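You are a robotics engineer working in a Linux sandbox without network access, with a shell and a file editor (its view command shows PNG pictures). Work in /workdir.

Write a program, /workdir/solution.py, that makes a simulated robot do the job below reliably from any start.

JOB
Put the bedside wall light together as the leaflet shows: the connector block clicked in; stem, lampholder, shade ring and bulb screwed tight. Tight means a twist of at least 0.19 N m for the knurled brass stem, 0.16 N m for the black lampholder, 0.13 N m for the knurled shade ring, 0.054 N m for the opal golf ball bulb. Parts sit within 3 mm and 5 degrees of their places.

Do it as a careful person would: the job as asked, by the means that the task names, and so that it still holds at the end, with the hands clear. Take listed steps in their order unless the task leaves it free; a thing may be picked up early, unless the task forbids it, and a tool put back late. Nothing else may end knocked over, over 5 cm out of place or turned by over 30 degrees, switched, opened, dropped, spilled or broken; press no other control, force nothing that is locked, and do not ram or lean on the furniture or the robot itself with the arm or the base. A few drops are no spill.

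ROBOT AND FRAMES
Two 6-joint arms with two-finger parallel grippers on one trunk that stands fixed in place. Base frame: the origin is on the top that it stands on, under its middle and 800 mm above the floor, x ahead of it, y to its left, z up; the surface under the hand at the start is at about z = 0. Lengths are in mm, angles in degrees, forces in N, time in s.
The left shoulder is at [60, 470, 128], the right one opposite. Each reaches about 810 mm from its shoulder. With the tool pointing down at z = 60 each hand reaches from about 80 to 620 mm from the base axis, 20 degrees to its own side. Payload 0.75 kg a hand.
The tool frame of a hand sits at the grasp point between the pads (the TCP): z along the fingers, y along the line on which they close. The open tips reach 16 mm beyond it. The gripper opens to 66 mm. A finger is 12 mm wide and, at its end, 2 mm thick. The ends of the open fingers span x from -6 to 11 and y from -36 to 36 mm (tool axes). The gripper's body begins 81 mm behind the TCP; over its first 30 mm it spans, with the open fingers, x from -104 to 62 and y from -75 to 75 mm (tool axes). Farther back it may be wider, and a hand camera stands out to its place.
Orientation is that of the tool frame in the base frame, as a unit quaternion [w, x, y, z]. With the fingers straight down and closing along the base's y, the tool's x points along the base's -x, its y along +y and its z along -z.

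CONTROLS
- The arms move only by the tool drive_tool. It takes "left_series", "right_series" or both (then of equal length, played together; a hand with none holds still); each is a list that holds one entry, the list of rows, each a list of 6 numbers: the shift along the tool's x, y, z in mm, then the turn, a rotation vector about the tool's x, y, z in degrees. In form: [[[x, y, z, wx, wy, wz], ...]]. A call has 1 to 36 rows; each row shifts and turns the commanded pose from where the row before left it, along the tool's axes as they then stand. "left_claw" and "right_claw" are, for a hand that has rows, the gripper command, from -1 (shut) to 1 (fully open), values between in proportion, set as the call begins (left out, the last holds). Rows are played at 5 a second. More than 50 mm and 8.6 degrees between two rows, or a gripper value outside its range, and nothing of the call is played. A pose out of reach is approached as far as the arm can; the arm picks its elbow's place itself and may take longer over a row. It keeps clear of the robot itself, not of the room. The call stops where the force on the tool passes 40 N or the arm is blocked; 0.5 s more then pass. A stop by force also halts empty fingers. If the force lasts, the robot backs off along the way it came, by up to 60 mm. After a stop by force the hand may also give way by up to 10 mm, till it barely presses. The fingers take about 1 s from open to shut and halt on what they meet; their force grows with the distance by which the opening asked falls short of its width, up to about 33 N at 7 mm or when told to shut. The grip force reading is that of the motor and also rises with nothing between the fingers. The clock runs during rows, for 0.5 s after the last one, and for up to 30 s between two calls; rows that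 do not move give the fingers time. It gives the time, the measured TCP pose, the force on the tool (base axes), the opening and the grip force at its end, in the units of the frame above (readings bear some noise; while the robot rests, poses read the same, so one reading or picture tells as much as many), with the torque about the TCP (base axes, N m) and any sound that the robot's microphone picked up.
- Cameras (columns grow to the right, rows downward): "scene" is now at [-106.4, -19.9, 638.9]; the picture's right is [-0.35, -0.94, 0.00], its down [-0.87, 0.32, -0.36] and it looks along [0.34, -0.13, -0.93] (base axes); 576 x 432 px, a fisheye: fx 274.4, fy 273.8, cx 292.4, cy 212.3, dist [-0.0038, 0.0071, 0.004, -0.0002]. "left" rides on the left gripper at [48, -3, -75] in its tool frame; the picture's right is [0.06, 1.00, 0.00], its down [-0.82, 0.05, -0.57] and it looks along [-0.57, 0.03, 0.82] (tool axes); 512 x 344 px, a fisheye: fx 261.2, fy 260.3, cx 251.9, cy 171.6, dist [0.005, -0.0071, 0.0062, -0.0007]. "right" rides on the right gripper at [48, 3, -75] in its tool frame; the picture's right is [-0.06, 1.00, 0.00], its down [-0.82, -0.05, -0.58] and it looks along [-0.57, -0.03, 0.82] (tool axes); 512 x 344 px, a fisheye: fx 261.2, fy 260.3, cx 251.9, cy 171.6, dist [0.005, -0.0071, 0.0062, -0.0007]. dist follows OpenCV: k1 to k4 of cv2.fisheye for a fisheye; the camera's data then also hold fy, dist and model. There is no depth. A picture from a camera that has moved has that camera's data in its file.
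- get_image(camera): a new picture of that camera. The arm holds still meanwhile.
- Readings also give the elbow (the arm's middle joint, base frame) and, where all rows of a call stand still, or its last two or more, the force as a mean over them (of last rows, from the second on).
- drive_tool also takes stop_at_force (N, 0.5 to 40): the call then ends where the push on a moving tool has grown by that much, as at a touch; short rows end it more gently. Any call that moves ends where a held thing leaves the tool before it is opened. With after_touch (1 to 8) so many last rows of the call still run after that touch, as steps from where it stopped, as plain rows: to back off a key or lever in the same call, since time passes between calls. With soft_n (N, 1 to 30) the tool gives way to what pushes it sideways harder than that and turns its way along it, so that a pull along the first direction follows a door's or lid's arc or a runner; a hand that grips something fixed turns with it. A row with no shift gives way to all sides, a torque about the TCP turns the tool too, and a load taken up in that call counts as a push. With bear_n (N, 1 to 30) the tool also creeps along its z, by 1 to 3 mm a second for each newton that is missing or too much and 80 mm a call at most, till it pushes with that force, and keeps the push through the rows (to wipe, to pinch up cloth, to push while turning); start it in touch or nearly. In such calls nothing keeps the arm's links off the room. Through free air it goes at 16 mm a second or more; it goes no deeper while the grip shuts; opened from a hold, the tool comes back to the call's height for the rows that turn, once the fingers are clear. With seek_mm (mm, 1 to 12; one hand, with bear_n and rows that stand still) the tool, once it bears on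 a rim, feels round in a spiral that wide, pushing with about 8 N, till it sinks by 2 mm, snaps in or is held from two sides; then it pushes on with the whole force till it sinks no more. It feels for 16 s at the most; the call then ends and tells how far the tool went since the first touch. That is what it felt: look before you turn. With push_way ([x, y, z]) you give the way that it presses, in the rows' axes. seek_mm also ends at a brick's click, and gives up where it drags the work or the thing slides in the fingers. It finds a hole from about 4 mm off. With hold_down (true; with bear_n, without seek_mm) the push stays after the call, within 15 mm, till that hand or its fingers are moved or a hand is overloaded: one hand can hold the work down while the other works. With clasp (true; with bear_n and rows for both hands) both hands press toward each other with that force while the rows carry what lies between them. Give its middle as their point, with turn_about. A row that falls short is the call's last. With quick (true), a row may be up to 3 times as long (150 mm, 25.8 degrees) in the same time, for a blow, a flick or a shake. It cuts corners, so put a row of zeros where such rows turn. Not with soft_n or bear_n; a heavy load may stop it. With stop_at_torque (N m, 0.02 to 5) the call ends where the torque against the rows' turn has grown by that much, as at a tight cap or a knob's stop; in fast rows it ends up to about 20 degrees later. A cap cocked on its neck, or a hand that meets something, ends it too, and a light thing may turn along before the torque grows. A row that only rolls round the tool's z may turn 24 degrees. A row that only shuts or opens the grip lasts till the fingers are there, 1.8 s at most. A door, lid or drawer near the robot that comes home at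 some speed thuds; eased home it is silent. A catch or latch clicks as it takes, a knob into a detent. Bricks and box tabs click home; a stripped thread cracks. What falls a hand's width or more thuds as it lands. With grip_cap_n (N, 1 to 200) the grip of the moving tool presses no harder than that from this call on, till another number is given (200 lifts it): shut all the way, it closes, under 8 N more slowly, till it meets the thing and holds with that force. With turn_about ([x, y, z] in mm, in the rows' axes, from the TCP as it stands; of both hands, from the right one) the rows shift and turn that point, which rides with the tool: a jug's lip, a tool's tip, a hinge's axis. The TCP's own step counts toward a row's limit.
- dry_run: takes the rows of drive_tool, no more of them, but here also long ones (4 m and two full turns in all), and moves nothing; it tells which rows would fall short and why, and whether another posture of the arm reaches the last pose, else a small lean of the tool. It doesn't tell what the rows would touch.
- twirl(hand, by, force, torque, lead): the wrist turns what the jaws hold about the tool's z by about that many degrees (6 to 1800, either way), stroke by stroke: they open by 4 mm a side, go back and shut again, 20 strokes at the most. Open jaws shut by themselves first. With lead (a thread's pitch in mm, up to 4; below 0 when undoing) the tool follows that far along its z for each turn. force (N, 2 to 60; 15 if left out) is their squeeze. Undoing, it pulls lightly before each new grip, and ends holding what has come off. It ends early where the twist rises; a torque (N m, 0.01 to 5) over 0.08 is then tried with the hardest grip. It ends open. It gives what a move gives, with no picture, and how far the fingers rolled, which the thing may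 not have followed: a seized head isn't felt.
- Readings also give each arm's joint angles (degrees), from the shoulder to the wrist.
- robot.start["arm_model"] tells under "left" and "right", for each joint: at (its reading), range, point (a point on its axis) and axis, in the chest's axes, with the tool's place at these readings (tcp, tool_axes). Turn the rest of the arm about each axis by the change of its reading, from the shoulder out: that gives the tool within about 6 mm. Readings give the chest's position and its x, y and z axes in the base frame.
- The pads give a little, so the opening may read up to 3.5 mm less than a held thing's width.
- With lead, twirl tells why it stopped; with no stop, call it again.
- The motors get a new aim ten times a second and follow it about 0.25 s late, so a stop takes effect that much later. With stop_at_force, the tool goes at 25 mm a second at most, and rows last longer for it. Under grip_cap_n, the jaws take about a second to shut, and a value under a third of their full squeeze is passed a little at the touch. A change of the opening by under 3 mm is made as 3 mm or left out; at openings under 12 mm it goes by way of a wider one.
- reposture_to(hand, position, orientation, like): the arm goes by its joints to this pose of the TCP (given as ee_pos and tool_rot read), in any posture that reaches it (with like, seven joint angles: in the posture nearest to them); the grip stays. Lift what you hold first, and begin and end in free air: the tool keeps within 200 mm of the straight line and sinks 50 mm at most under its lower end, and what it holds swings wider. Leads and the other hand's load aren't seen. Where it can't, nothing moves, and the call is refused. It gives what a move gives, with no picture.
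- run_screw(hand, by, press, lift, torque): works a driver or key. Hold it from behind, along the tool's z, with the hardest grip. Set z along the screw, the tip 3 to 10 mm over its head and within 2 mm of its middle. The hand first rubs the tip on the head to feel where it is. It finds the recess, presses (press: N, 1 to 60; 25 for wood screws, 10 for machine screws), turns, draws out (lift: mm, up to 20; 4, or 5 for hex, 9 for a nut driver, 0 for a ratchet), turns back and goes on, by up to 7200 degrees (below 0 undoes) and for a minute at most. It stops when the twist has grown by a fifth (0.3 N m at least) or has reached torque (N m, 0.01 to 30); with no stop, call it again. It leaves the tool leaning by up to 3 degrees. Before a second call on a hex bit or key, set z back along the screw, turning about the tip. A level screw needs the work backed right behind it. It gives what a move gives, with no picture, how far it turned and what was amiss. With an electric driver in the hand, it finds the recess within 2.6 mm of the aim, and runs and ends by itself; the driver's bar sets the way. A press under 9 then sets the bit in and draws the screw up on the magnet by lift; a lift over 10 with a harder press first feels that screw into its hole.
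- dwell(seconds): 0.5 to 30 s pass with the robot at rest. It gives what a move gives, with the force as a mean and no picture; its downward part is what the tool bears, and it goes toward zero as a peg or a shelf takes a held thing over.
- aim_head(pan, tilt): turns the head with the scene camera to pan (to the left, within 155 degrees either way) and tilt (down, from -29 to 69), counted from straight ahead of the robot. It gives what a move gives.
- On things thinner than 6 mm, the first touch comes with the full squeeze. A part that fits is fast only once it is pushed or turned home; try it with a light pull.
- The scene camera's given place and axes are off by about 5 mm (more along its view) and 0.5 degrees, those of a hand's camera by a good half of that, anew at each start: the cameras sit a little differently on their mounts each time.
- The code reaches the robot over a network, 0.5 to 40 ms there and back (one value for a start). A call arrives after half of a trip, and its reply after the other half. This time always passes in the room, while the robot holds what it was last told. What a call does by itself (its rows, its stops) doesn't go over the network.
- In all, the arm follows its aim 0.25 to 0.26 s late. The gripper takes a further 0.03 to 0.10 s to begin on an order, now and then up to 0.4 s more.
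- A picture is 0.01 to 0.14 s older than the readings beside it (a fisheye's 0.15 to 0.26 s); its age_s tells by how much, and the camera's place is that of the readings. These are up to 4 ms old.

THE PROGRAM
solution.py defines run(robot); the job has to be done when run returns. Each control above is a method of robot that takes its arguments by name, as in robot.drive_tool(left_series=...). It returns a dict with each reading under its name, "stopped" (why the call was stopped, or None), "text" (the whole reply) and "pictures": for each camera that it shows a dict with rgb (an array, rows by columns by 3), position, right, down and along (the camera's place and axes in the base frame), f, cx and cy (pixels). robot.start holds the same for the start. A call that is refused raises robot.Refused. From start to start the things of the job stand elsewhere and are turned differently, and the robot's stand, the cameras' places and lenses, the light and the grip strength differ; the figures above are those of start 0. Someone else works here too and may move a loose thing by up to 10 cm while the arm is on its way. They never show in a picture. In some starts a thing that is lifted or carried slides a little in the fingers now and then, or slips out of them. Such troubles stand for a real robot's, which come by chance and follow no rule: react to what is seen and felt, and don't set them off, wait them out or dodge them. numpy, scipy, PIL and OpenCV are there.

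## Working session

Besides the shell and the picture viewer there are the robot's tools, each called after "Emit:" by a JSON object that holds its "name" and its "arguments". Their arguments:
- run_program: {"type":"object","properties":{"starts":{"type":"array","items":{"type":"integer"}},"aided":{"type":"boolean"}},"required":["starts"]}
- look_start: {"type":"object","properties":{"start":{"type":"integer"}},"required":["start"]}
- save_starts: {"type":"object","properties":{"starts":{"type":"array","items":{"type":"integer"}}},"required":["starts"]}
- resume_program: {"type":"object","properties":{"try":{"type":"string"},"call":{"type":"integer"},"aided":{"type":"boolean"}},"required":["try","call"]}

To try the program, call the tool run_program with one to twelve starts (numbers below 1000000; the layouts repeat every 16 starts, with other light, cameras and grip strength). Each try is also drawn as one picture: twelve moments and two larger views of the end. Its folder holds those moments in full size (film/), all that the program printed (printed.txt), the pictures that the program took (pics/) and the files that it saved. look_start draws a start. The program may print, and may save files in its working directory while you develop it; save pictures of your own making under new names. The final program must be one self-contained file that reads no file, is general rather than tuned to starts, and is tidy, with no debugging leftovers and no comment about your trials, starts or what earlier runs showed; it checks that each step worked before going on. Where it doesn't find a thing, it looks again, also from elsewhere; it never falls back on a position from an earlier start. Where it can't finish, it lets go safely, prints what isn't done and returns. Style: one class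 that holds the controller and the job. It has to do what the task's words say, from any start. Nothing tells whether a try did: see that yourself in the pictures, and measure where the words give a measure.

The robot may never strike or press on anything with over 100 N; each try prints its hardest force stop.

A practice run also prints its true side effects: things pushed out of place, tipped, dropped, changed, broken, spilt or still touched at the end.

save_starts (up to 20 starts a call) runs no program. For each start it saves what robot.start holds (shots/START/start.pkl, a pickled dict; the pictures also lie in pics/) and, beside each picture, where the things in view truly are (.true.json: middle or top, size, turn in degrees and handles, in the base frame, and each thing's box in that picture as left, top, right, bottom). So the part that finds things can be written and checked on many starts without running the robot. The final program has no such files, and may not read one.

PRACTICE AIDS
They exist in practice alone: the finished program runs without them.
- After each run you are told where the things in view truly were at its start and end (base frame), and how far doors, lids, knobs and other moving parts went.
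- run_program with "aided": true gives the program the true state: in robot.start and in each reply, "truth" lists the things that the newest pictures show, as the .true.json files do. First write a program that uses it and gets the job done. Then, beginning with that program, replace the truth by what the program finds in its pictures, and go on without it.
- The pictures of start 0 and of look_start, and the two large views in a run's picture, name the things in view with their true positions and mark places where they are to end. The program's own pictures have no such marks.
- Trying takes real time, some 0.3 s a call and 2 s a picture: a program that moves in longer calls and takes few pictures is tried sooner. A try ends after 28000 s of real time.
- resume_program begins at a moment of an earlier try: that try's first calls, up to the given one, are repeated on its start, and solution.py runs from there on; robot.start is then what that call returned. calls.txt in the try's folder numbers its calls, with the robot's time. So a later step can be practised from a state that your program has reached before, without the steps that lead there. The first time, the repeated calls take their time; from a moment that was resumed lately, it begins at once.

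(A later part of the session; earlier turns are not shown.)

View /workdir/runs/002_start3/pics/000_scene.png

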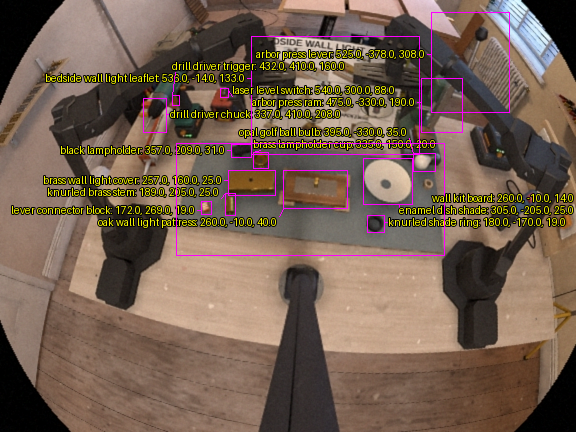

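```bash
cd /workdir; ls runs runs/*; cat shots/3/pics/000_left.true.json
```

```text
runs:
002_start3

runs/002_start3:
pics
{"time_s": 0.0, "things": [{"name": "brass wall light cover", "centre": [257.0, 160.0, 25.0], "size": [120.0, 56.0, 26.0], "yaw": 98.0, "tilt": 0, "foot_top_z": [12.0, 38.0], "box": [230, -35, 367, 33]}, {"name": "brass lampholder cup", "centre": [335.0, 150.0, 20.0], "size": [44.0, 44.0, 16.0], "yaw": -90.0, "tilt": 0, "foot_top_z": [12.0, 28.0], "box": [254, 44, 296, 86]}, {"name": "enamel dish shade", "centre": [305.0, -205.0, 25.0], "size": [140.0, 140.0, 25.0], "yaw": -90.0, "tilt": 0, "foot_top_z": [12.0, 37.0], "box": [-31, -25, 72, 114]}, {"name": "lever connector block", "centre": [172.0, 269.0, 19.0], "size": [24.0, 18.0, 14.0], "yaw": -147.0, "tilt": 0, "foot_top_z": [12.0, 26.0], "box": [379, -67, 415, -30]}, {"name": "knurled brass stem", "centre": [189.0, 205.0, 25.0], "size": [25.0, 25.0, 55.0], "yaw": 11.0, "tilt": 90, "foot_top_z": [12.0, 37.0], "box": [323, -83, 369, -24]}, {"name": "black lampholder", "centre": [357.0, 209.0, 31.0], "size": [40.0, 40.0, 50.0], "yaw": -57.0, "tilt": 102, "foot_top_z": [6.0, 56.0], "box": [299, 72, 352, 114]}, {"name": "knurled shade ring", "centre": [180.0, -170.0, 19.0], "size": [43.0, 43.0, 13.0], "yaw": -90.0, "tilt": 0, "foot_top_z": [12.0, 25.0], "box": [4, -72, 64, -9]}, {"name": "opal golf ball bulb", "centre": [395.0, -330.0, 35.0], "size": [45.0, 45.0, 76.0], "yaw": 123.0, "tilt": 93, "foot_top_z": [11.0, 60.0], "box": [-28, 91, 0, 129]}, {"name": "arbor press ram", "centre": [475.0, -330.0, 190.0], "moves": "slides", "axis": [0.0, 0.0, -1.0], "now": -0.0, "shut_open": [0.0, 40.0], "box": [-46, 176, -40, 203]}, {"name": "oak wall light pattress", "centre": [260.0, -10.0, 40.0], "size": [160.0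, 90.0, 56.0], "yaw": -90.0, "tilt": 0, "foot_top_z": [12.0, 68.0], "box": [46, -61, 214, 60]}, {"name": "wall kit board", "centre": [260.0, -10.0, 14.0], "size": [720.0, 280.0, 28.0], "yaw": -90.0, "tilt": 0, "foot_top_z": [0.0, 28.0], "box": [-46, -88, 508, 150]}, {"name": "drill driver chuck", "centre": [337.0, 410.0, 208.0], "moves": "turns", "axis": [1.0, 0.0, 0.0], "pivot": [380.0, 410.0, 208.0], "now": -0.0, "shut_open": [0.0, 360.0], "box": [532, 164, 550, 214]}, {"name": "bedside wall light leaflet", "centre": [536.0, -14.0, 133.0], "size": [420.0, 193.0, 265.0], "yaw": -92.0, "tilt": 0, "foot_top_z": [0.0, 265.0], "box": [28, 113, 302, 385]}, {"name": "laser level switch", "centre": [540.0, 300.0, 88.0], "handles": [[549.0, 300.0, 94.0]], "moves": "turns", "axis": [0.0, 1.0, 0.0], "pivot": [540.0, 300.0, 85.0], "now": -8.0, "shut_open": [-8.0, 8.0], "box": [353, 236, 369, 257]}, {"name": "drill driver trigger", "centre": [432.0, 410.0, 160.0], "handles": [[425.0, 410.0, 160.0]], "moves": "slides", "axis": [1.0, 0.0, 0.0], "now": -0.0, "shut_open": [0.0, 8.0], "box": [474, 221, 481, 232]}, {"name": "arbor press lever", "centre": [525.0, -378.0, 308.0], "handles": [[542.0, -380.0, 410.0]], "moves": "turns", "axis": [0.0, -1.0, 0.0], "pivot": [510.0, -380.0, 215.0], "now": -0.0, "shut_open": [0.0, 100.0]}]}
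```

```bash
mkdir -p /workdir/dev; cd /workdir; cat > dev/base.py <<'EOF'
import numpy as np, cv2, pickle, time
from scipy.spatial.transform import Rotation as Rot

def quat_mat(q):
    return Rot.from_quat([q[1], q[2], q[3], q[0]]).as_matrix()
def mat_quat(R):
    x, y, z, w = Rot.from_matrix(R).as_quat()
    return [float(w), float(x), float(y), float(z)]
def rx(a): return Rot.from_euler('x', a, degrees=True).as_matrix()
def ry(a): return Rot.from_euler('y', a, degrees=True).as_matrix()
def rz(a): return Rot.from_euler('z', a, degrees=True).as_matrix()
DOWN = np.diag([-1., 1., -1.])

class B:
    def __init__(self, robot):
        self.robot = robot
        self.s = dict(robot.start)
        self.log = []
    def upd(self, r):
        for k, v in r.items():
            self.s[k] = v
        return r
    def pose(self, h):
        return np.array(self.s[h + '_ee_pos'], float), quat_mat(self.s[h + '_tool_rot'])
    def rows(self, p0, R0, p1, R1, step=45., ang=8.):
        rv = Rot.from_matrix(R0.T @ R1).as_rotvec(degrees=True)
        n = int(max(1, np.ceil(np.linalg.norm(p1 - p0) / step), np.ceil(np.linalg.norm(rv) / ang)))
        out = []
        R = R0
        for i in range(n):
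            out.append([float(v) for v in np.r_[R.T @ (p1 - p0) / n, rv / n]])
            R = R @ Rot.from_rotvec(rv / n, degrees=True).as_matrix()
        return out
    def drive(self, h, rows, claw=None, **kw):
        r = None
        for i in range(0, len(rows), 36):
            a = {h + '_series': [rows[i:i + 36]]}
            if claw is not None: a[h + '_claw'] = claw
            r = self.upd(self.robot.drive_tool(**a, **kw))
            if r['stopped']: print('STOPPED', r['stopped']); break
        return r
    def move(self, h, p, R, step=45., ang=8., **kw):
        p0, R0 = self.pose(h)
        r = self.drive(h, self.rows(p0, R0, np.array(p, float), R, step, ang), **kw)
        p1, R1 = self.pose(h)
        print(h, 'aim', np.round(p, 1), 'err', np.round(p1 - p, 1), np.round(Rot.from_matrix(R1 @ R.T).as_rotvec(degrees=True), 1), 'F', self.s[h + '_wrist_force'], 'q', self.s[h + '_joint angles'], 't', self.s['time'])
        return r
    def look(self, cam, tag=''):
        r = self.upd(self.robot.get_image(camera=cam))
        self.log.append(dict(tag=tag, cam=cam, pic=r['pictures'][cam], truth=r.get('truth'), s={k: v for k, v in self.s.items() if k not in ('pictures', 'truth', 'arm_model')}))
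        return r['pictures'][cam]
    def save(self):
        pickle.dump(self.log, open('log.pkl', 'wb'))
EOF
cat > dev/e1.py <<'EOF'
def run(robot):
    b = B(robot)
    r = b.move('right', [300, -420, 230], DOWN)
    print(r.keys()); print(r['text'])
    r = b.move('left', [300, 380, 230], DOWN)
    r = b.upd(robot.aim_head(pan=0, tilt=55)); print(r['text'], r['pictures'].keys())
    b.look('scene')
    r = robot.get_image(camera='scene'); print(r.keys(), r['text'])
    # leaflet
    R = ry(-20) @ DOWN
    b.move('left', [390, 110, 190], R); b.look('left')
    b.move('left', [390, 10, 190], R); b.look('left')
    b.move('left', [390, -80, 190], R); b.look('left')
    for y in (-120, 10, 140):
        b.move('left', [470, y, 245], R); b.look('left')
    for y in (140, 10, -120):
        b.move('left', [410, y, 130], R); b.look('left')
    # pattress
    b.move('left', [260, -10, 120], DOWN); b.look('left')
    b.move('left', [240, -10, 90], ry(25) @ DOWN); b.look('left')
    b.move('left', [240, -10, 130], DOWN)
    for p in ([245, 200, 80], [325, 123, 60], [361, 205, 80], [151, 187, 55], [154, 0, 70]):
        b.move('left', [p[0], p[1], 120], DOWN)
        b.move('left', p, DOWN); b.look('left')
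        b.move('left', [p[0], p[1], 120], DOWN)
    b.move('left', [300, 380, 230], DOWN)
    for p in ([305, -205, 90], [261, -323, 60], [360, -323, 85]):
        b.move('right', [p[0], p[1], 130], DOWN)
        b.move('right', p, DOWN); b.look('right')
        b.move('right', [p[0], p[1], 130], DOWN)
    b.save()
EOF
cat dev/base.py dev/e1.py > solution.py
```

```text
(no output)
```

Emit:
{"name": "run_program", "arguments": {"starts": [0], "aided": true}}

```text
start 0: the program ran to its end; ended at 47 s after 61 calls; force stops 3, the hardest at 60 N; side effects: arbor press ram is still touched; picture: runs/003_start0/film.png
truly, at the start (base frame, mm): brass wall light cover middle [245.0, 200.0, 25.0], turned -90.0 degrees; brass lampholder cup middle [325.0, 123.0, 20.0], turned -23.0 degrees; enamel dish shade middle [305.0, -205.0, 25.0], turned -90.0 degrees; lever connector block middle [151.0, 187.0, 19.0], turned -117.0 degrees; knurled brass stem middle [154.0, 0.0, 25.0], turned -1.0 degrees; black lampholder middle [361.0, 205.0, 31.0], turned 139.0 degrees; knurled shade ring middle [261.0, -323.0, 19.0], turned -8.0 degrees; opal golf ball bulb middle [370.0, -323.0, 30.0], turned 170.0 degrees; arbor press ram middle [475.0, -330.0, 190.0], slid to -0.0 (shut 0.0, open 40.0); fluted dowel middle [475.0, -330.0, 82.0], slid to 0.0 (shut 0.0, open 25.0); arbor press lever middle [525.0, -378.0, 308.0], turned to -0.0 degrees (shut 0.0, open 100.0); oak wall light pattress middle [260.0, -10.0, 40.0], turned -90.0 degrees; dowel joint block middle [475.0, -330.0, 50.0], turned -90.0 degrees; wall kit board middle [260.0, -10.0, 14.0], turned -90.0 degrees; bedside wall light leaflet middle [524.0, 12.0, 133.0], turned -90.0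 degrees; glue gun switch middle [250.0, -620.0, 149.0], turned to -8.0 degrees (shut -8.0, open 8.0)
truly, at the end (base frame, mm): brass wall light cover middle [245.0, 200.0, 25.0], turned -90.0 degrees; brass lampholder cup middle [325.0, 123.0, 20.0], turned -23.0 degrees; enamel dish shade middle [305.0, -205.0, 25.0], turned -90.0 degrees; lever connector block middle [151.0, 187.0, 19.0], turned -117.0 degrees; knurled brass stem middle [154.0, 0.0, 25.0], turned -1.0 degrees; black lampholder middle [361.0, 205.0, 31.0], turned 139.0 degrees; knurled shade ring middle [261.0, -323.0, 19.0], turned -8.0 degrees; opal golf ball bulb middle [370.0, -323.0, 30.0], turned 170.0 degrees; drill driver chuck middle [337.0, 417.0, 208.0], turned to -0.4 degrees (shut 0.0, open 360.0); fluted dowel middle [475.0, -330.0, 82.0], slid to 0.0 (shut 0.0, open 25.0); arbor press ram middle [475.0, -330.0, 190.0], slid to 0.0 (shut 0.0, open 40.0); drill driver trigger middle [431.0, 412.0, 160.0], slid to -0.0 (shut 0.0, open 8.0); dowel joint block middle [475.0, -330.0, 50.0], turned -90.0 degrees; drill driver middle [444.0, 411.0, 144.0], turned 87.0 degrees; arbor press lever middle [525.0, -378.0, 308.0], turned to -0.0 degrees (shut 0.0, open 100.0); drill driver battery middle [464.0, 410.0, 26.0], turned 87.0 degrees
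truly, parts that move: arbor press ram slides from 0 (shut) to 40 (open) mm: -0 at the start, -0 to -0 on the way, 0 at the end; fluted dowel slides from 0 (shut) to 25 (open) mm: 0 at the start, 0 to 0 on the way, 0 at the end; arbor press lever turns from 0 (shut) to 100 (open) degrees: -0 at the start, -0 to -0 on the way, -0 at the end; glue gun switch turns from -8 (shut) to 8 (open) degrees: -8 at the start, -8 to -8 on the way, -8 at the end; glue gun trigger slides from 0 (shut) to 12 (open) mm: -0 at the start, -0 to -0 on the way, -0 at the end; drill driver trigger slides from 0 (shut) to 8 (open) mm: -0 at the start, -0 to -0 on the way, -0 at the end; drill driver battery release button slides from 0 (shut) to 4 (open) mm: -0 at the start, -0 to -0 on the way, -0 at the end; drill driver chuck turns from 0 (shut) to 360 (open) degrees: 0.1 at the start, -0.4 to 0.1 on the way, -0.4 at the end
[-1.5 -4.  10.8] [-1.6 -0.9 -0.2] F [1.6, -0.9, 2.6] q [72.9, -3.0, 0.0, 126.4, -0.5, 54.8, 72.9] t 30.7
left aim [151 187 120] err [ -2.2   2.8 -14.3] [1.9 0.8 0.1] F [0.5, 0.2, -3.7] q [72.2, -5.7, 0.0, 120.8, 0.3, 67.0, 72.1] t 31.6
left aim [154   0 120] err [ 1.7  2.3 13.8] [-1.1 -0.3  0.2] F [-1.8, 8.5, -1.6] q [78.5, 24.0, 0.0, 74.5, 0.0, 80.3, 78.6] t 33.1
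left aim [154   0  70] err [ 0.  -5.8  3.5] [-0.5 -0.2 -0.3] F [0.6, -0.2, 2.3] q [78.9, 28.8, 0.0, 78.5, -0.1, 72.3, 78.6] t 34.1
left aim [154   0 120] err [ -1.7   3.2 -24.1] [ 2.4  0.3 -0.2] F [-0.4, -0.3, -3.9] q [78.8, 27.9, 0.0, 75.6, 0.0, 79.0, 78.6] t 35.0
left aim [300 380 230] err [-0.9  2.  -5.3] [-2.2  1.5  0.1] F [0.9, -1.9, -4.6] q [18.2, -19.2, 0.0, 110.5, 2.6, 89.5, 18.2] t 37.5
right aim [ 305 -205  130] err [-1.  -5.8  1.9] [-0.5 -0.3 -0.3] F [-4.0, -5.2, -1.9] q [47.1, 2.2, 0.0, 106.0, -0.6, 71.8, 47.5] t 39.2
right aim [ 305 -205   90] err [4.2 3.5 6.2] [ 0.3 -0.9  0. ] F [0.8, 0.7, 3.0] q [47.4, 5.9, 0.0, 108.5, -0.4, 64.7, 47.5] t 39.9
right aim [ 305 -205  130] err [ -2.8  -0.8 -19.2] [-1.6  1.7  0.6] F [-1.1, 1.5, -5.1] q [47.3, 5.4, 0.0, 106.2, 0.2, 70.7, 46.7] t 40.6
right aim [ 261 -323  130] err [4.7 6.4 4.9] [ 1.1 -0.7  0. ] F [5.1, 4.8, 0.0] q [36.4, -17.0, 0.0, 126.0, 0.5, 69.9, 36.1] t 41.8
right aim [ 261 -323   60] err [-2.2 -1.4  7.6] [ 0.9 -1.1 -0.1] F [1.0, -1.1, 3.8] q [36.1, -12.7, 0.0, 136.4, 0.2, 54.9, 36.0] t 42.8
right aim [ 261 -323  130] err [ -3.5  -2.2 -12.1] [-1.3  1.6 -0.1] F [0.9, 0.5, -4.8] q [36.3, -15.9, 0.0, 128.5, 0.0, 69.5, 36.3] t 43.7
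STOPPED stopped in row 3 (right hand): the force on the tool passed its limit at 40 N (the readings are from after the stop); the commanded pose is now the measured one
right aim [ 360 -323  130] err [-10.8   2.2   9.9] [ 0.8 -0.3 -0.5] F [-5.9, 1.3, 3.1] q [26.9, -4.1, 0.0, 112.0, 0.6, 71.6, 27.2] t 45.2
STOPPED stopped in row 2 (right hand): the force on the tool passed its limit at 60 N (the readings are from after the stop); the commanded pose is now the measured one
right aim [ 360 -323   85] err [-5.3  5.7 40.2] [ 1.9 -3.2 -0.6] F [-3.4, -0.4, -3.9] q [27.2, -4.0, 0.0, 114.9, 0.4, 65.4, 27.6] t 46.2
STOPPED stopped in row 1 (right hand): the force on the tool passed its limit at 40 N (the readings are from after the stop); the commanded pose is now the measured one
right aim [ 360 -323  130] err [-12.8   3.9   4.8] [ 0.6  0.8 -1. ] F [-0.8, -0.4, 1.8] q [27.1, -3.4, 0.0, 112.2, 1.0, 71.7, 27.8] t 47.4
```

```bash
cd /workdir/runs/003_start0; ls . pics film; head -c 9000 printed.txt; head -20 calls.txt
```

```text
.:
calls.txt
film
film.png
log.pkl
pics
printed.txt
solution.py

film:
00_0s.png
01_5s.png
02_5s.png
03_11s.png
04_17s.png
05_22s.png
06_22s.png
07_28s.png
08_33s.png
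09_39s.png
10_45s.png
11_47s.png

pics:
000_left.json
000_left.png
000_right.json
000_right.png
000_scene.json
000_scene.png
004_scene.json
004_scene.png
005_scene.json
005_scene.png
007_left.json
007_left.png
009_left.json
009_left.png
011_left.json
011_left.png
013_left.json
013_left.png
016_left.json
016_left.png
018_left.json
018_left.png
020_left.json
020_left.png
022_left.json
022_left.png
024_left.json
024_left.png
027_left.json
027_left.png
029_left.json
029_left.png
034_left.json
034_left.png
038_left.json
038_left.png
043_left.json
043_left.png
047_left.json
047_left.png
052_left.json
052_left.png
058_right.json
058_right.png
062_right.json
062_right.png
067_right.json
067_right.png
right aim [ 300 -420  230] err [ 3.7  2.2 -0.8] [0.2 0.3 0.2] F [6.5, 1.8, 2.6] q [11.8, -20.6, 0.0, 110.8, 0.4, 90.1, 11.5] t 1.3
dict_keys(['stopped', 'text', 'time', 'left_ee_pos', 'left_tool_rot', 'left_wrist_force', 'left_moment', 'left_opening', 'left_grasp_force', 'left_joint angles', 'left_elbow', 'right_ee_pos', 'right_tool_rot', 'right_wrist_force', 'right_moment', 'right_opening', 'right_grasp_force', 'right_joint angles', 'right_elbow', "right joints allow a turn about the tool's z of", 'chest position', 'chest axes', 'head pan, tilt', 'truth', 'pictures'])
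time: 1.3
left_ee_pos: [289.6, 15.9, 226.6]
left_tool_rot: [-0.003, 0.001, 1.0, 0.006]
left_wrist_force: [-1.2, 1.4, -1.1]
left_moment: [-0.12, -0.05, 0.01]
left_opening: 66.0
left_grasp_force: 0.0
left_joint angles: [63.1, 36.4, 0.0, 35.6, 0.1, 108.7, 63.0]
left_elbow: [162.0, 268.0, 333.9]
right_ee_pos: [303.7, -417.8, 229.2]
right_tool_rot: [-0.003, -0.002, 1.0, 0.002]
right_wrist_force: [6.5, 1.8, 2.6]
right_moment: [0.04, -0.22, 0.02]
right_opening: 66.0
right_grasp_force: 0.0
right_joint angles: [11.8, -20.6, 0.0, 110.8, 0.4, 90.1, 11.5]
right_elbow: [11.0, -480.2, 430.1]
right joints allow a turn about the tool's z of: [160.0, -180.0]
chest position: [-0.0, -0.1, 128.1]
chest axes: [[1.0, 0.0, 0.0], [0.0, 1.0, 0.0], [0.0, 0.0, 1.0]]
head pan, tilt: [-20.4, 68.8]
left aim [300 380 230] err [ 2.7 -1.  -3. ] [-0.9  0.5 -0.1] F [5.2, -3.5, 2.4] q [19.7, -18.7, 0.0, 109.6, 1.0, 89.4, 19.6] t 3.6
time: 4.9
left_ee_pos: [301.8, 380.0, 227.1]
left_tool_rot: [-0.005, 0.0, 1.0, -0.009]
left_wrist_force: [5.8, -4.7, 3.0]
left_moment: [-0.04, -0.2, 0.05]
left_opening: 65.7
left_grasp_force: 0.1
left_joint angles: [19.5, -19.0, 0.0, 109.8, 1.2, 89.5, 19.4]
left_elbow: [21.0, 484.0, 431.0]
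right_ee_pos: [302.2, -419.3, 228.5]
right_tool_rot: [-0.004, -0.001, 1.0, 0.003]
right_wrist_force: [5.6, 1.6, 2.1]
right_moment: [0.0, -0.14, 0.01]
right_opening: 66.0
right_grasp_force: 0.1
right_joint angles: [11.4, -20.9, 0.0, 111.1, 0.4, 90.2, 11.3]
right_elbow: [10.1, -480.0, 429.9]
chest position: [-0.0, -0.1, 128.1]
chest axes: [[1.0, 0.0, 0.0], [0.0, 1.0, 0.0], [0.0, 0.0, 1.0]]
head pan, tilt: [0.0, 55.0] dict_keys([])
dict_keys(['stopped', 'text', 'taken', 'truth', 'pictures']) taken
left aim [390 110 190] err [-2.2  4.2  4.4] [ 0.2 -0.3  0. ] F [-4.4, 6.1, -3.5] q [54.1, 16.2, 0.0, 77.3, -17.0, 75.2, 56.7] t 6.8
left aim [390  10 190] err [ 0.9 -1.9 -1.4] [ 0.5 -0.5 -0.1] F [-8.2, 11.5, -3.7] q [60.6, 39.5, 0.0, 40.1, -17.9, 90.4, 58.7] t 8.1
left aim [390 -80 190] err [ 1.3 64.1  3.6] [-0.6 -0.7  0.1] F [-2.1, 3.9, -0.1] q [61.7, 51.3, 0.0, 17.0, -18.3, 100.6, 56.7] t 8.9
left aim [ 470 -120  245] err [-79.1 104.2 -56.4] [ 0.2 -0.3  0.3] F [-2.5, 5.6, -1.0] q [61.7, 52.6, 0.0, 15.1, -18.3, 101.9, 56.5] t 9.7
left aim [470  10 245] err [-79.3 -25.8 -59.9] [ 0.7 -0.1 -0.1] F [0.9, -2.3, 1.0] q [61.7, 53.0, 0.0, 15.2, -18.3, 102.0, 56.2] t 10.6
left aim [470 140 245] err [  2.6  -1.7 -14.5] [0.6 1.2 0.1] F [9.3, -10.0, 4.4] q [43.8, 26.4, 0.0, 54.2, -13.2, 86.2, 43.1] t 12.1
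left aim [410 140 130] err [2.6 1.4 2.6] [-0.   0.1  0.2] F [6.2, -6.7, 0.8] q [49.1, 17.0, 0.0, 87.8, -16.8, 62.9, 55.4] t 13.2
left aim [410  10 130] err [-1.7  1.9 14.5] [-1.2 -1.1 -0.3] F [-6.1, 10.0, -3.1] q [58.7, 37.9, 0.0, 51.6, -17.6, 78.6, 60.2] t 14.3
left aim [ 410 -120  130] err [ 0.6 86.6 16.3] [-2.  -1.5 -0.1] F [0.0, 1.2, 1.3] q [60.8, 55.6, 0.0, 18.1, -17.7, 93.5, 57.9] t 15.5
left aim [260 -10 120] err [  2.1   1.9 -21.9] [3.  0.6 0. ] F [5.2, -13.0, 1.5] q [67.3, 37.8, 0.0, 58.1, -0.6, 87.0, 67.2] t 17.0
left aim [240 -10  90] err [-4.2  0.2 18.7] [-1.8 -0.9 -0.1] F [-6.2, 11.6, -2.1] q [61.5, 40.6, 0.0, 54.4, 22.0, 95.2, 61.0] t 18.3
left aim [240 -10 130] err [  0.1  -0.3 -18.3] [1.8 1.4 0.2] F [4.4, -10.1, 0.4] q [69.2, 35.2, 0.0, 60.1, 0.7, 86.9, 69.2] t 19.9
left aim [245 200 120] err [ 0.  -2.1  3.9] [-1.1  0.  -0.2] F [4.0, -6.2, 1.3] q [55.4, -2.7, 0.0, 113.5, 0.7, 68.2, 54.9] t 21.4
left aim [245 200  80] err [ 1.1  0.9 12.7] [-1.5 -0.8 -0.2] F [-0.1, -0.2, 3.6] q [55.2, -1.0, 0.0, 118.1, 0.3, 61.3, 54.8] t 22.1
left aim [245 200 120] err [ -0.3   1.8 -11.4] [1.  0.6 0.2] F [-0.8, 1.1, -2.1] q [55.5, -0.9, 0.0, 114.6, -0.1, 67.5, 55.7] t 22.8
left aim [325 123 120] err [-1.3 -1.3  6.1] [-0.5 -0.5  0. ] F [-4.7, 6.2, -1.0] q [52.9, 16.7, 0.0, 87.2, -0.1, 75.4, 52.9] t 23.9
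left aim [325 123  60] err [ 1.4 -2.3  6.1] [-0.5 -0.2  0. ] F [0.7, -1.2, 3.2] q [52.6, 21.0, 0.0, 92.8, 0.1, 65.8, 52.5] t 24.8
left aim [325 123 120] err [ -2.6   3.5 -22.4] [1.8 1.5 0. ] F [-0.8, -1.0, -2.9] q [52.5, 19.4, 0.0, 88.9, 0.1, 74.1, 52.4] t 25.7
left aim [361 205 120] err [ 1.1 -2.6  4.5] [-0.3  0.1 -0.1] F [6.1, -5.6, 0.2] q [41.4, 11.1, 0.0, 95.7, 0.3, 73.1, 41.2] t 26.9
left aim [361 205  80] err [ 2.1 -0.5 17.1] [-1.5 -1.5  0. ] F [0.5, -0.4, 2.0] q [41.1, 11.5, 0.0, 100.7, 0.2, 65.8, 40.9] t 27.6
left aim [361 205 120] err [ -1.1   3.2 -11.4] [ 0.5  0.6 -0.1] F [-2.4, 2.5, -3.0] q [41.1, 11.6, 0.0, 98.2, 0.0, 71.0, 41.0] t 28.3
left aim [151 187 120] err [ 4.6 -2.7 -0.8] [ 1.  -0.1  0.3] F [2.8, -6.2, 0.2] q [71.8, -6.2, 0.0, 118.5, -0.4, 68.6, 72.1] t 29.8
left aim [151 187  55] err [-1.5 -4.  10.8] [-1.6 -0.9 -0.2] F [1.6, -0.9, 2.6] q [72.9, -3.0, 0.0, 126.4, -0.5, 54.8, 72.9] t 30.7
left aim [151 187 120] err [ -2.2   2.8 -14.3] [1.9 0.8 0.1] F [0.5, 0.2, -3.7] q [72.2, -5.7, 0.0, 120.8, 0.3, 67.0, 72.1] t 31.6
left aim [154   0 120] err [ 1.7  2.3 13.8] [-1.1 -0.3  0.2] F [-1.8, 8.5, -1.6] q [78.5, 24.0, 0.0, 74.5, 0.0, 80.3, 78.6] t 33.1
left aim [154   0  70] err [ 0.  -5.8  3.5] [-0.5 -0.2 -0.3] F [0.6, -0.2, 2.3] q [78.9, 28.8, 0.0, 78.5, -0.1, 72.3, 78.6] t 34.1
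left aim [154   0 120] err [ -1.7   3.2 -24.1] [ 2.4  0.3 -0.2] F [-0.4, -0.3, -3.9] q [78.8, 27.9, 0.0, 75.6, 0.0, 79.0, 78.6] t 35.0
left aim [300 380 230] err [-0.9  2.  -5.3] [-2.2  1.5  0.1] F [0.9, -1.9, -4.6] q [18.2, -19.2, 0.0, 110.5, 2.6, 89.5, 18.2] t 37.5
right aim [ 305 -205  130] err [-1.  -5.8  1.9] [-0.5 -0.3 -0.3] F [-4.0, -5.2, -1.9] q [47.1, 2.2, 0.0, 106.0, -0.6, 71.8, 47.5] t 39.2
right aim [ 305 -205   90] err [4.2 3.5 6.2] [ 0.3 -0.9  0. ] F [0.8, 0.7, 3.0] q [47.4, 5.9, 0.0, 108.5, -0.4, 64.7, 47.5] t 39.9
right aim [ 305 -205  130] err [ -2.8  -0.8 -19.2] [-1.6  1.7  0.6] F [-1.1, 1.5, -5.1] q [47.3, 5.4, 0.0, 106.2, 0.2, 70.7, 46.7] t 40.6
right aim [ 261 -323  130] err [4.7 6.4 4.9] [ 1.1 -0.7  0. ] F [5.1, 4.8, 0.0] q [36.4, -17.0, 0.0, 126.0, 0.5, 69.9, 36.1] t 41.8
right aim [ 261 -323   60] err [-2.2 -1.4  7.6] [ 0.9 -1.1 -0.1] F [1.0, -1.1, 3.8] q [36.1, -12.7, 0.0, 136.4, 0.2, 54.9, 36.0] t 42.8
right aim [ 261 -323  130] err [ -3.5  -2.2 -12.1] [-1.3  1.6 -0.1] F [0.9, 0.5, -4.8] q [36.3, -15.9, 0.0, 128.5, 0.0, 69.5, 36.3] t 43.7
STOPPED stopped in row 3 (right hand): the force on the tool passed its limit at 40 N (the readings are from after the stop); the commanded pose is now the measured one
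right aim [ 360 -323  130] err [-10.8   2.2   9.9] [ 0.8 -0.3 -0.5] F [-5.9, 1.3, 3.1] q [26.9, -4.1, 0.0, 112.0, 0.6, 71.6, 27.2] t 45.2
STOPPED stopped in row 2 (right hand): the force on the tool passed its limit at 60 N (the readings are from after the stop); the commanded pose is now the measured one
right aim [ 360 -323   85] err [-5.3  5.7 40.2] [ 1.9 -3.2 -0.6] F [-3.4, -0.4, -3.9] q [27.2, -4.0, 0.0, 114.9, 0.4, 65.4, 27.6] t 46.2
STOPPED stopped in row 1 (right hand): the force on the tool passed its limit at 40 N (the readings are from after the stop); the commanded pose is now the measured one
right aim [ 360 -323  130] err [-12.8   3.9   4.8] [ 0.6  0.8 -1. ] F [-0.8, -0.4, 1.8] q [27.1, -3.4, 0.0, 112.2, 1.0, 71.7, 27.8] t 47.4
1 1.3 s drive_tool
2 3.6 s drive_tool
3 4.9 s aim_head
4 4.9 s get_image
5 4.9 s get_image
6 6.8 s drive_tool
7 6.8 s get_image
8 8.1 s drive_tool
9 8.1 s get_image
10 8.9 s drive_tool
11 8.9 s get_image
12 9.7 s drive_tool
13 9.7 s get_image
14 10.6 s drive_tool
15 10.6 s get_image
16 12.1 s drive_tool
17 12.1 s get_image
18 13.2 s drive_tool
19 13.2 s get_image
20 14.3 s drive_tool
```

View /workdir/runs/003_start0/film.png

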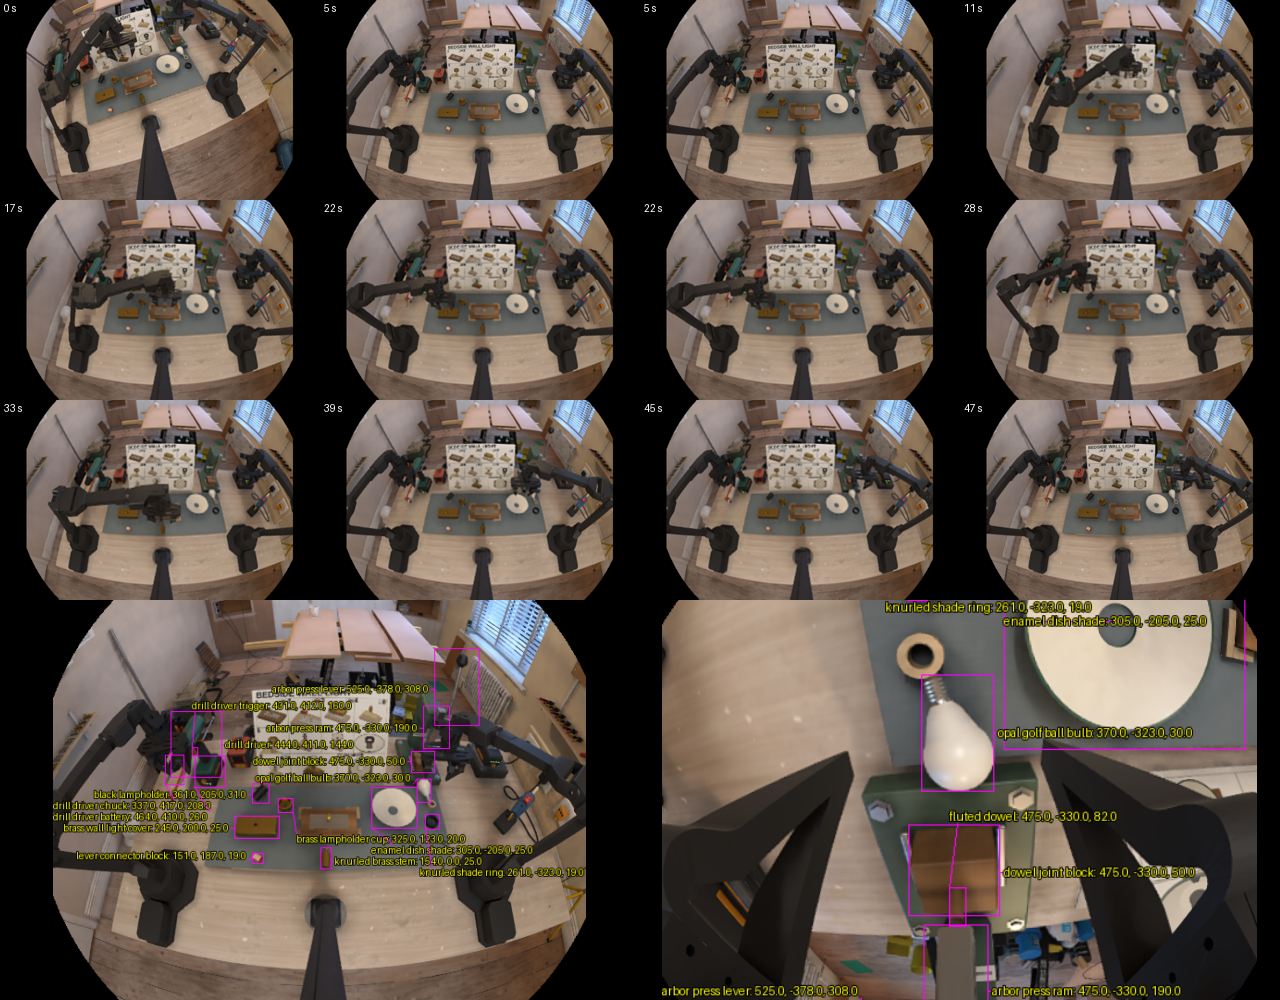

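```bash
cd /workdir/runs/003_start0/pics; cat > /workdir/dev/mont.py <<'EOF'
import sys
from PIL import Image, ImageDraw
def mont(files, out, cols=3, scale=1.0, rot=0):
    ims=[Image.open(f).convert('RGB').rotate(rot) for f in files]
    w=int(max(i.width for i in ims)*scale); h=int(max(i.height for i in ims)*scale)
    rows=(len(ims)+cols-1)//cols
    W=Image.new('RGB',(w*cols,h*rows))
    for k,(m,f) in enumerate(zip(ims,files)):
        m=m.resize((int(m.width*scale),int(m.height*scale)),Image.LANCZOS)
        ImageDraw.Draw(m).text((4,4),f.split('/')[-1],fill=(255,255,0))
        W.paste(m,((k%cols)*w,(k//cols)*h))
    W.save(out)
if __name__=='__main__':
    mont(sys.argv[5:],sys.argv[1],int(sys.argv[2]),float(sys.argv[3]),int(sys.argv[4]))
EOF
python3 /workdir/dev/mont.py /tmp/a.png 2 1.7 180 007_left.png 009_left.png 018_left.png 020_left.png; python3 -c "
from PIL import Image
m=Image.open('004_scene.png').crop((180,70,360,200)).resize((1440,1040),Image.LANCZOS); m.save('/tmp/b.png')"
```

```text
(no output)
```

View /tmp/a.png

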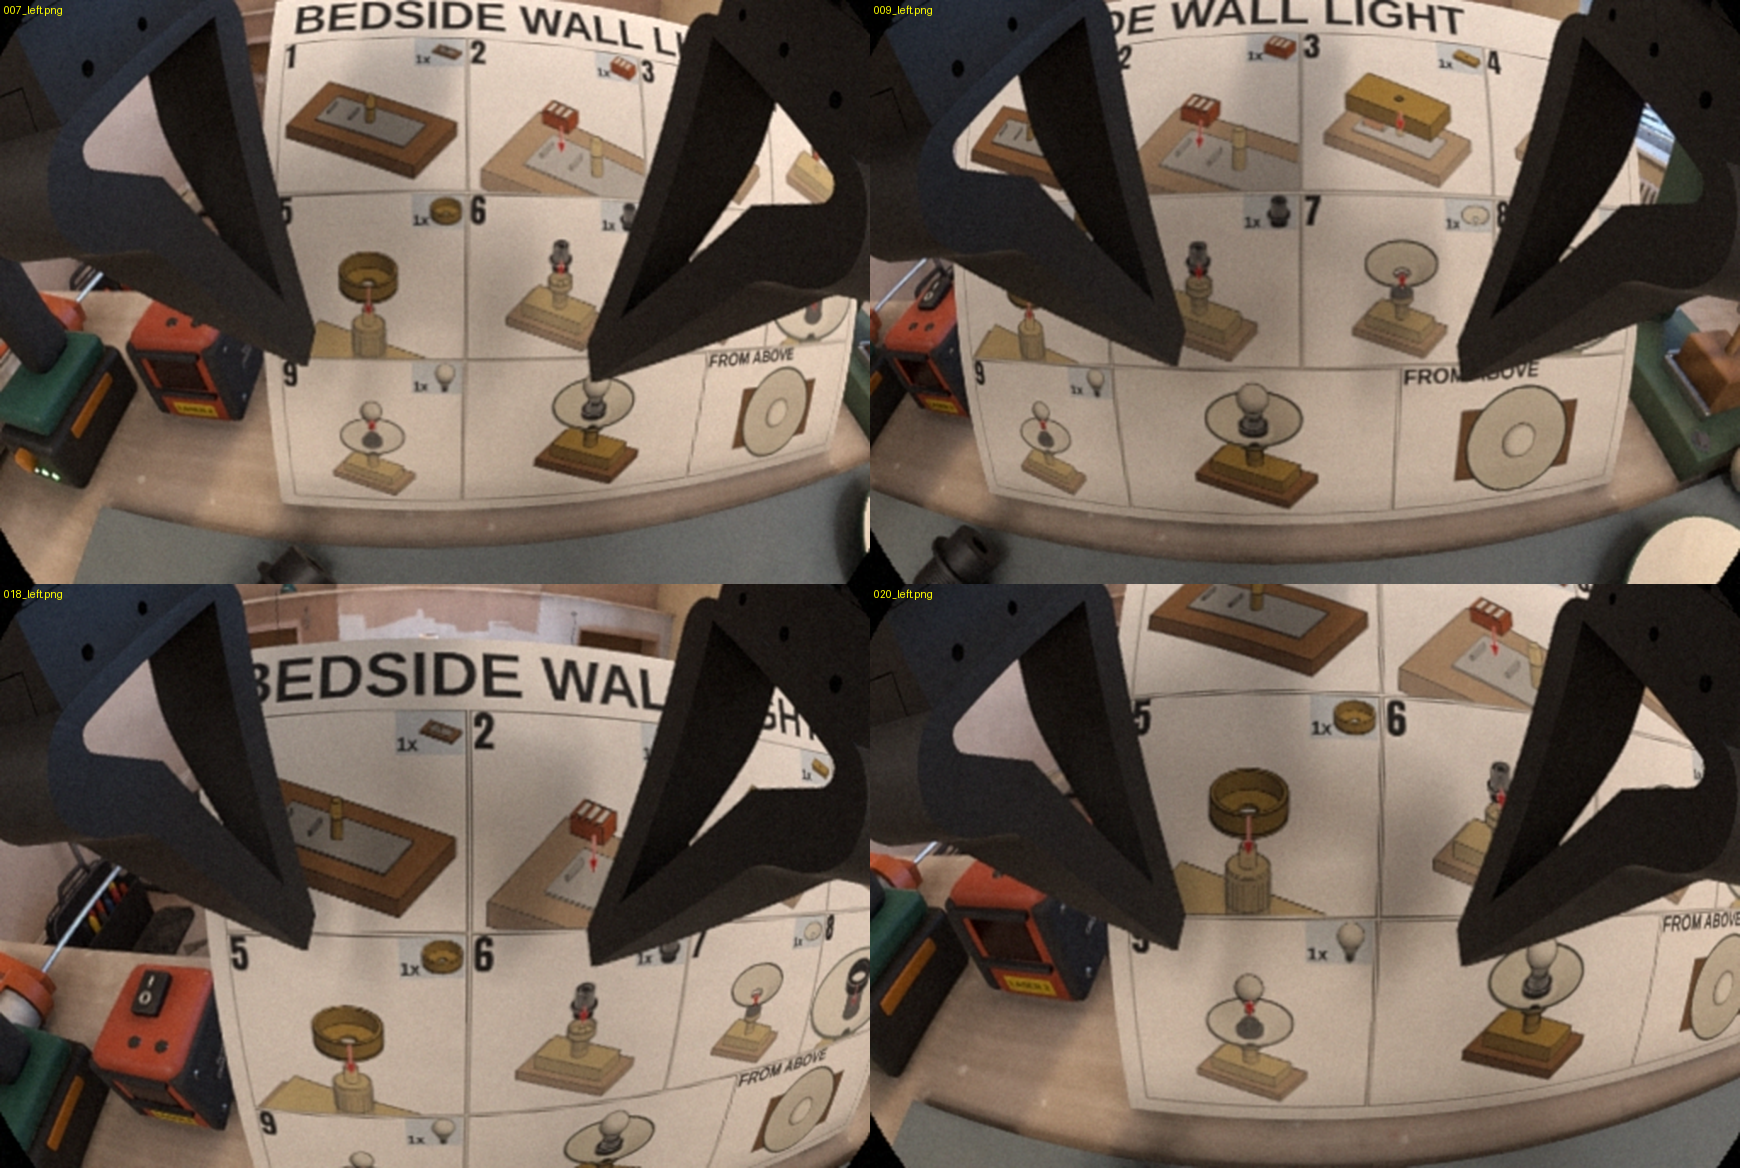

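View /tmp/b.png

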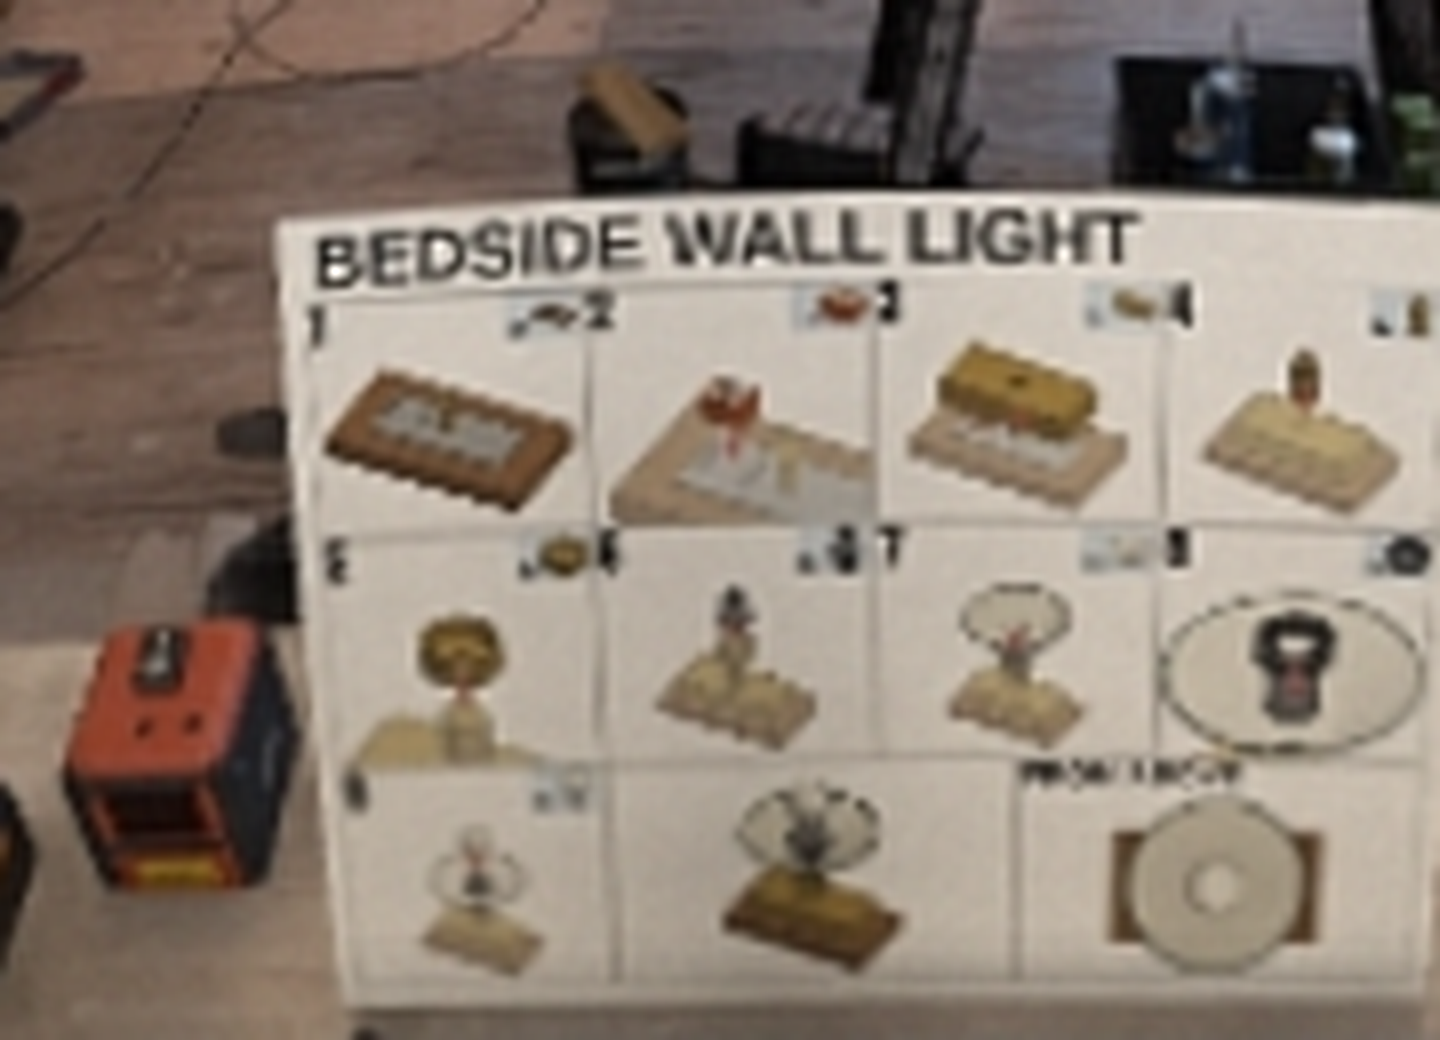

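```bash
cd /workdir/runs/003_start0/pics; python3 /workdir/dev/mont.py /tmp/a.png 2 1.7 180 027_left.png 029_left.png 034_left.png 038_left.png; python3 /workdir/dev/mont.py /tmp/b.png 2 1.7 180 043_left.png 047_left.png 052_left.png 058_right.png 062_right.png 067_right.png
```

```text
(no output)
```

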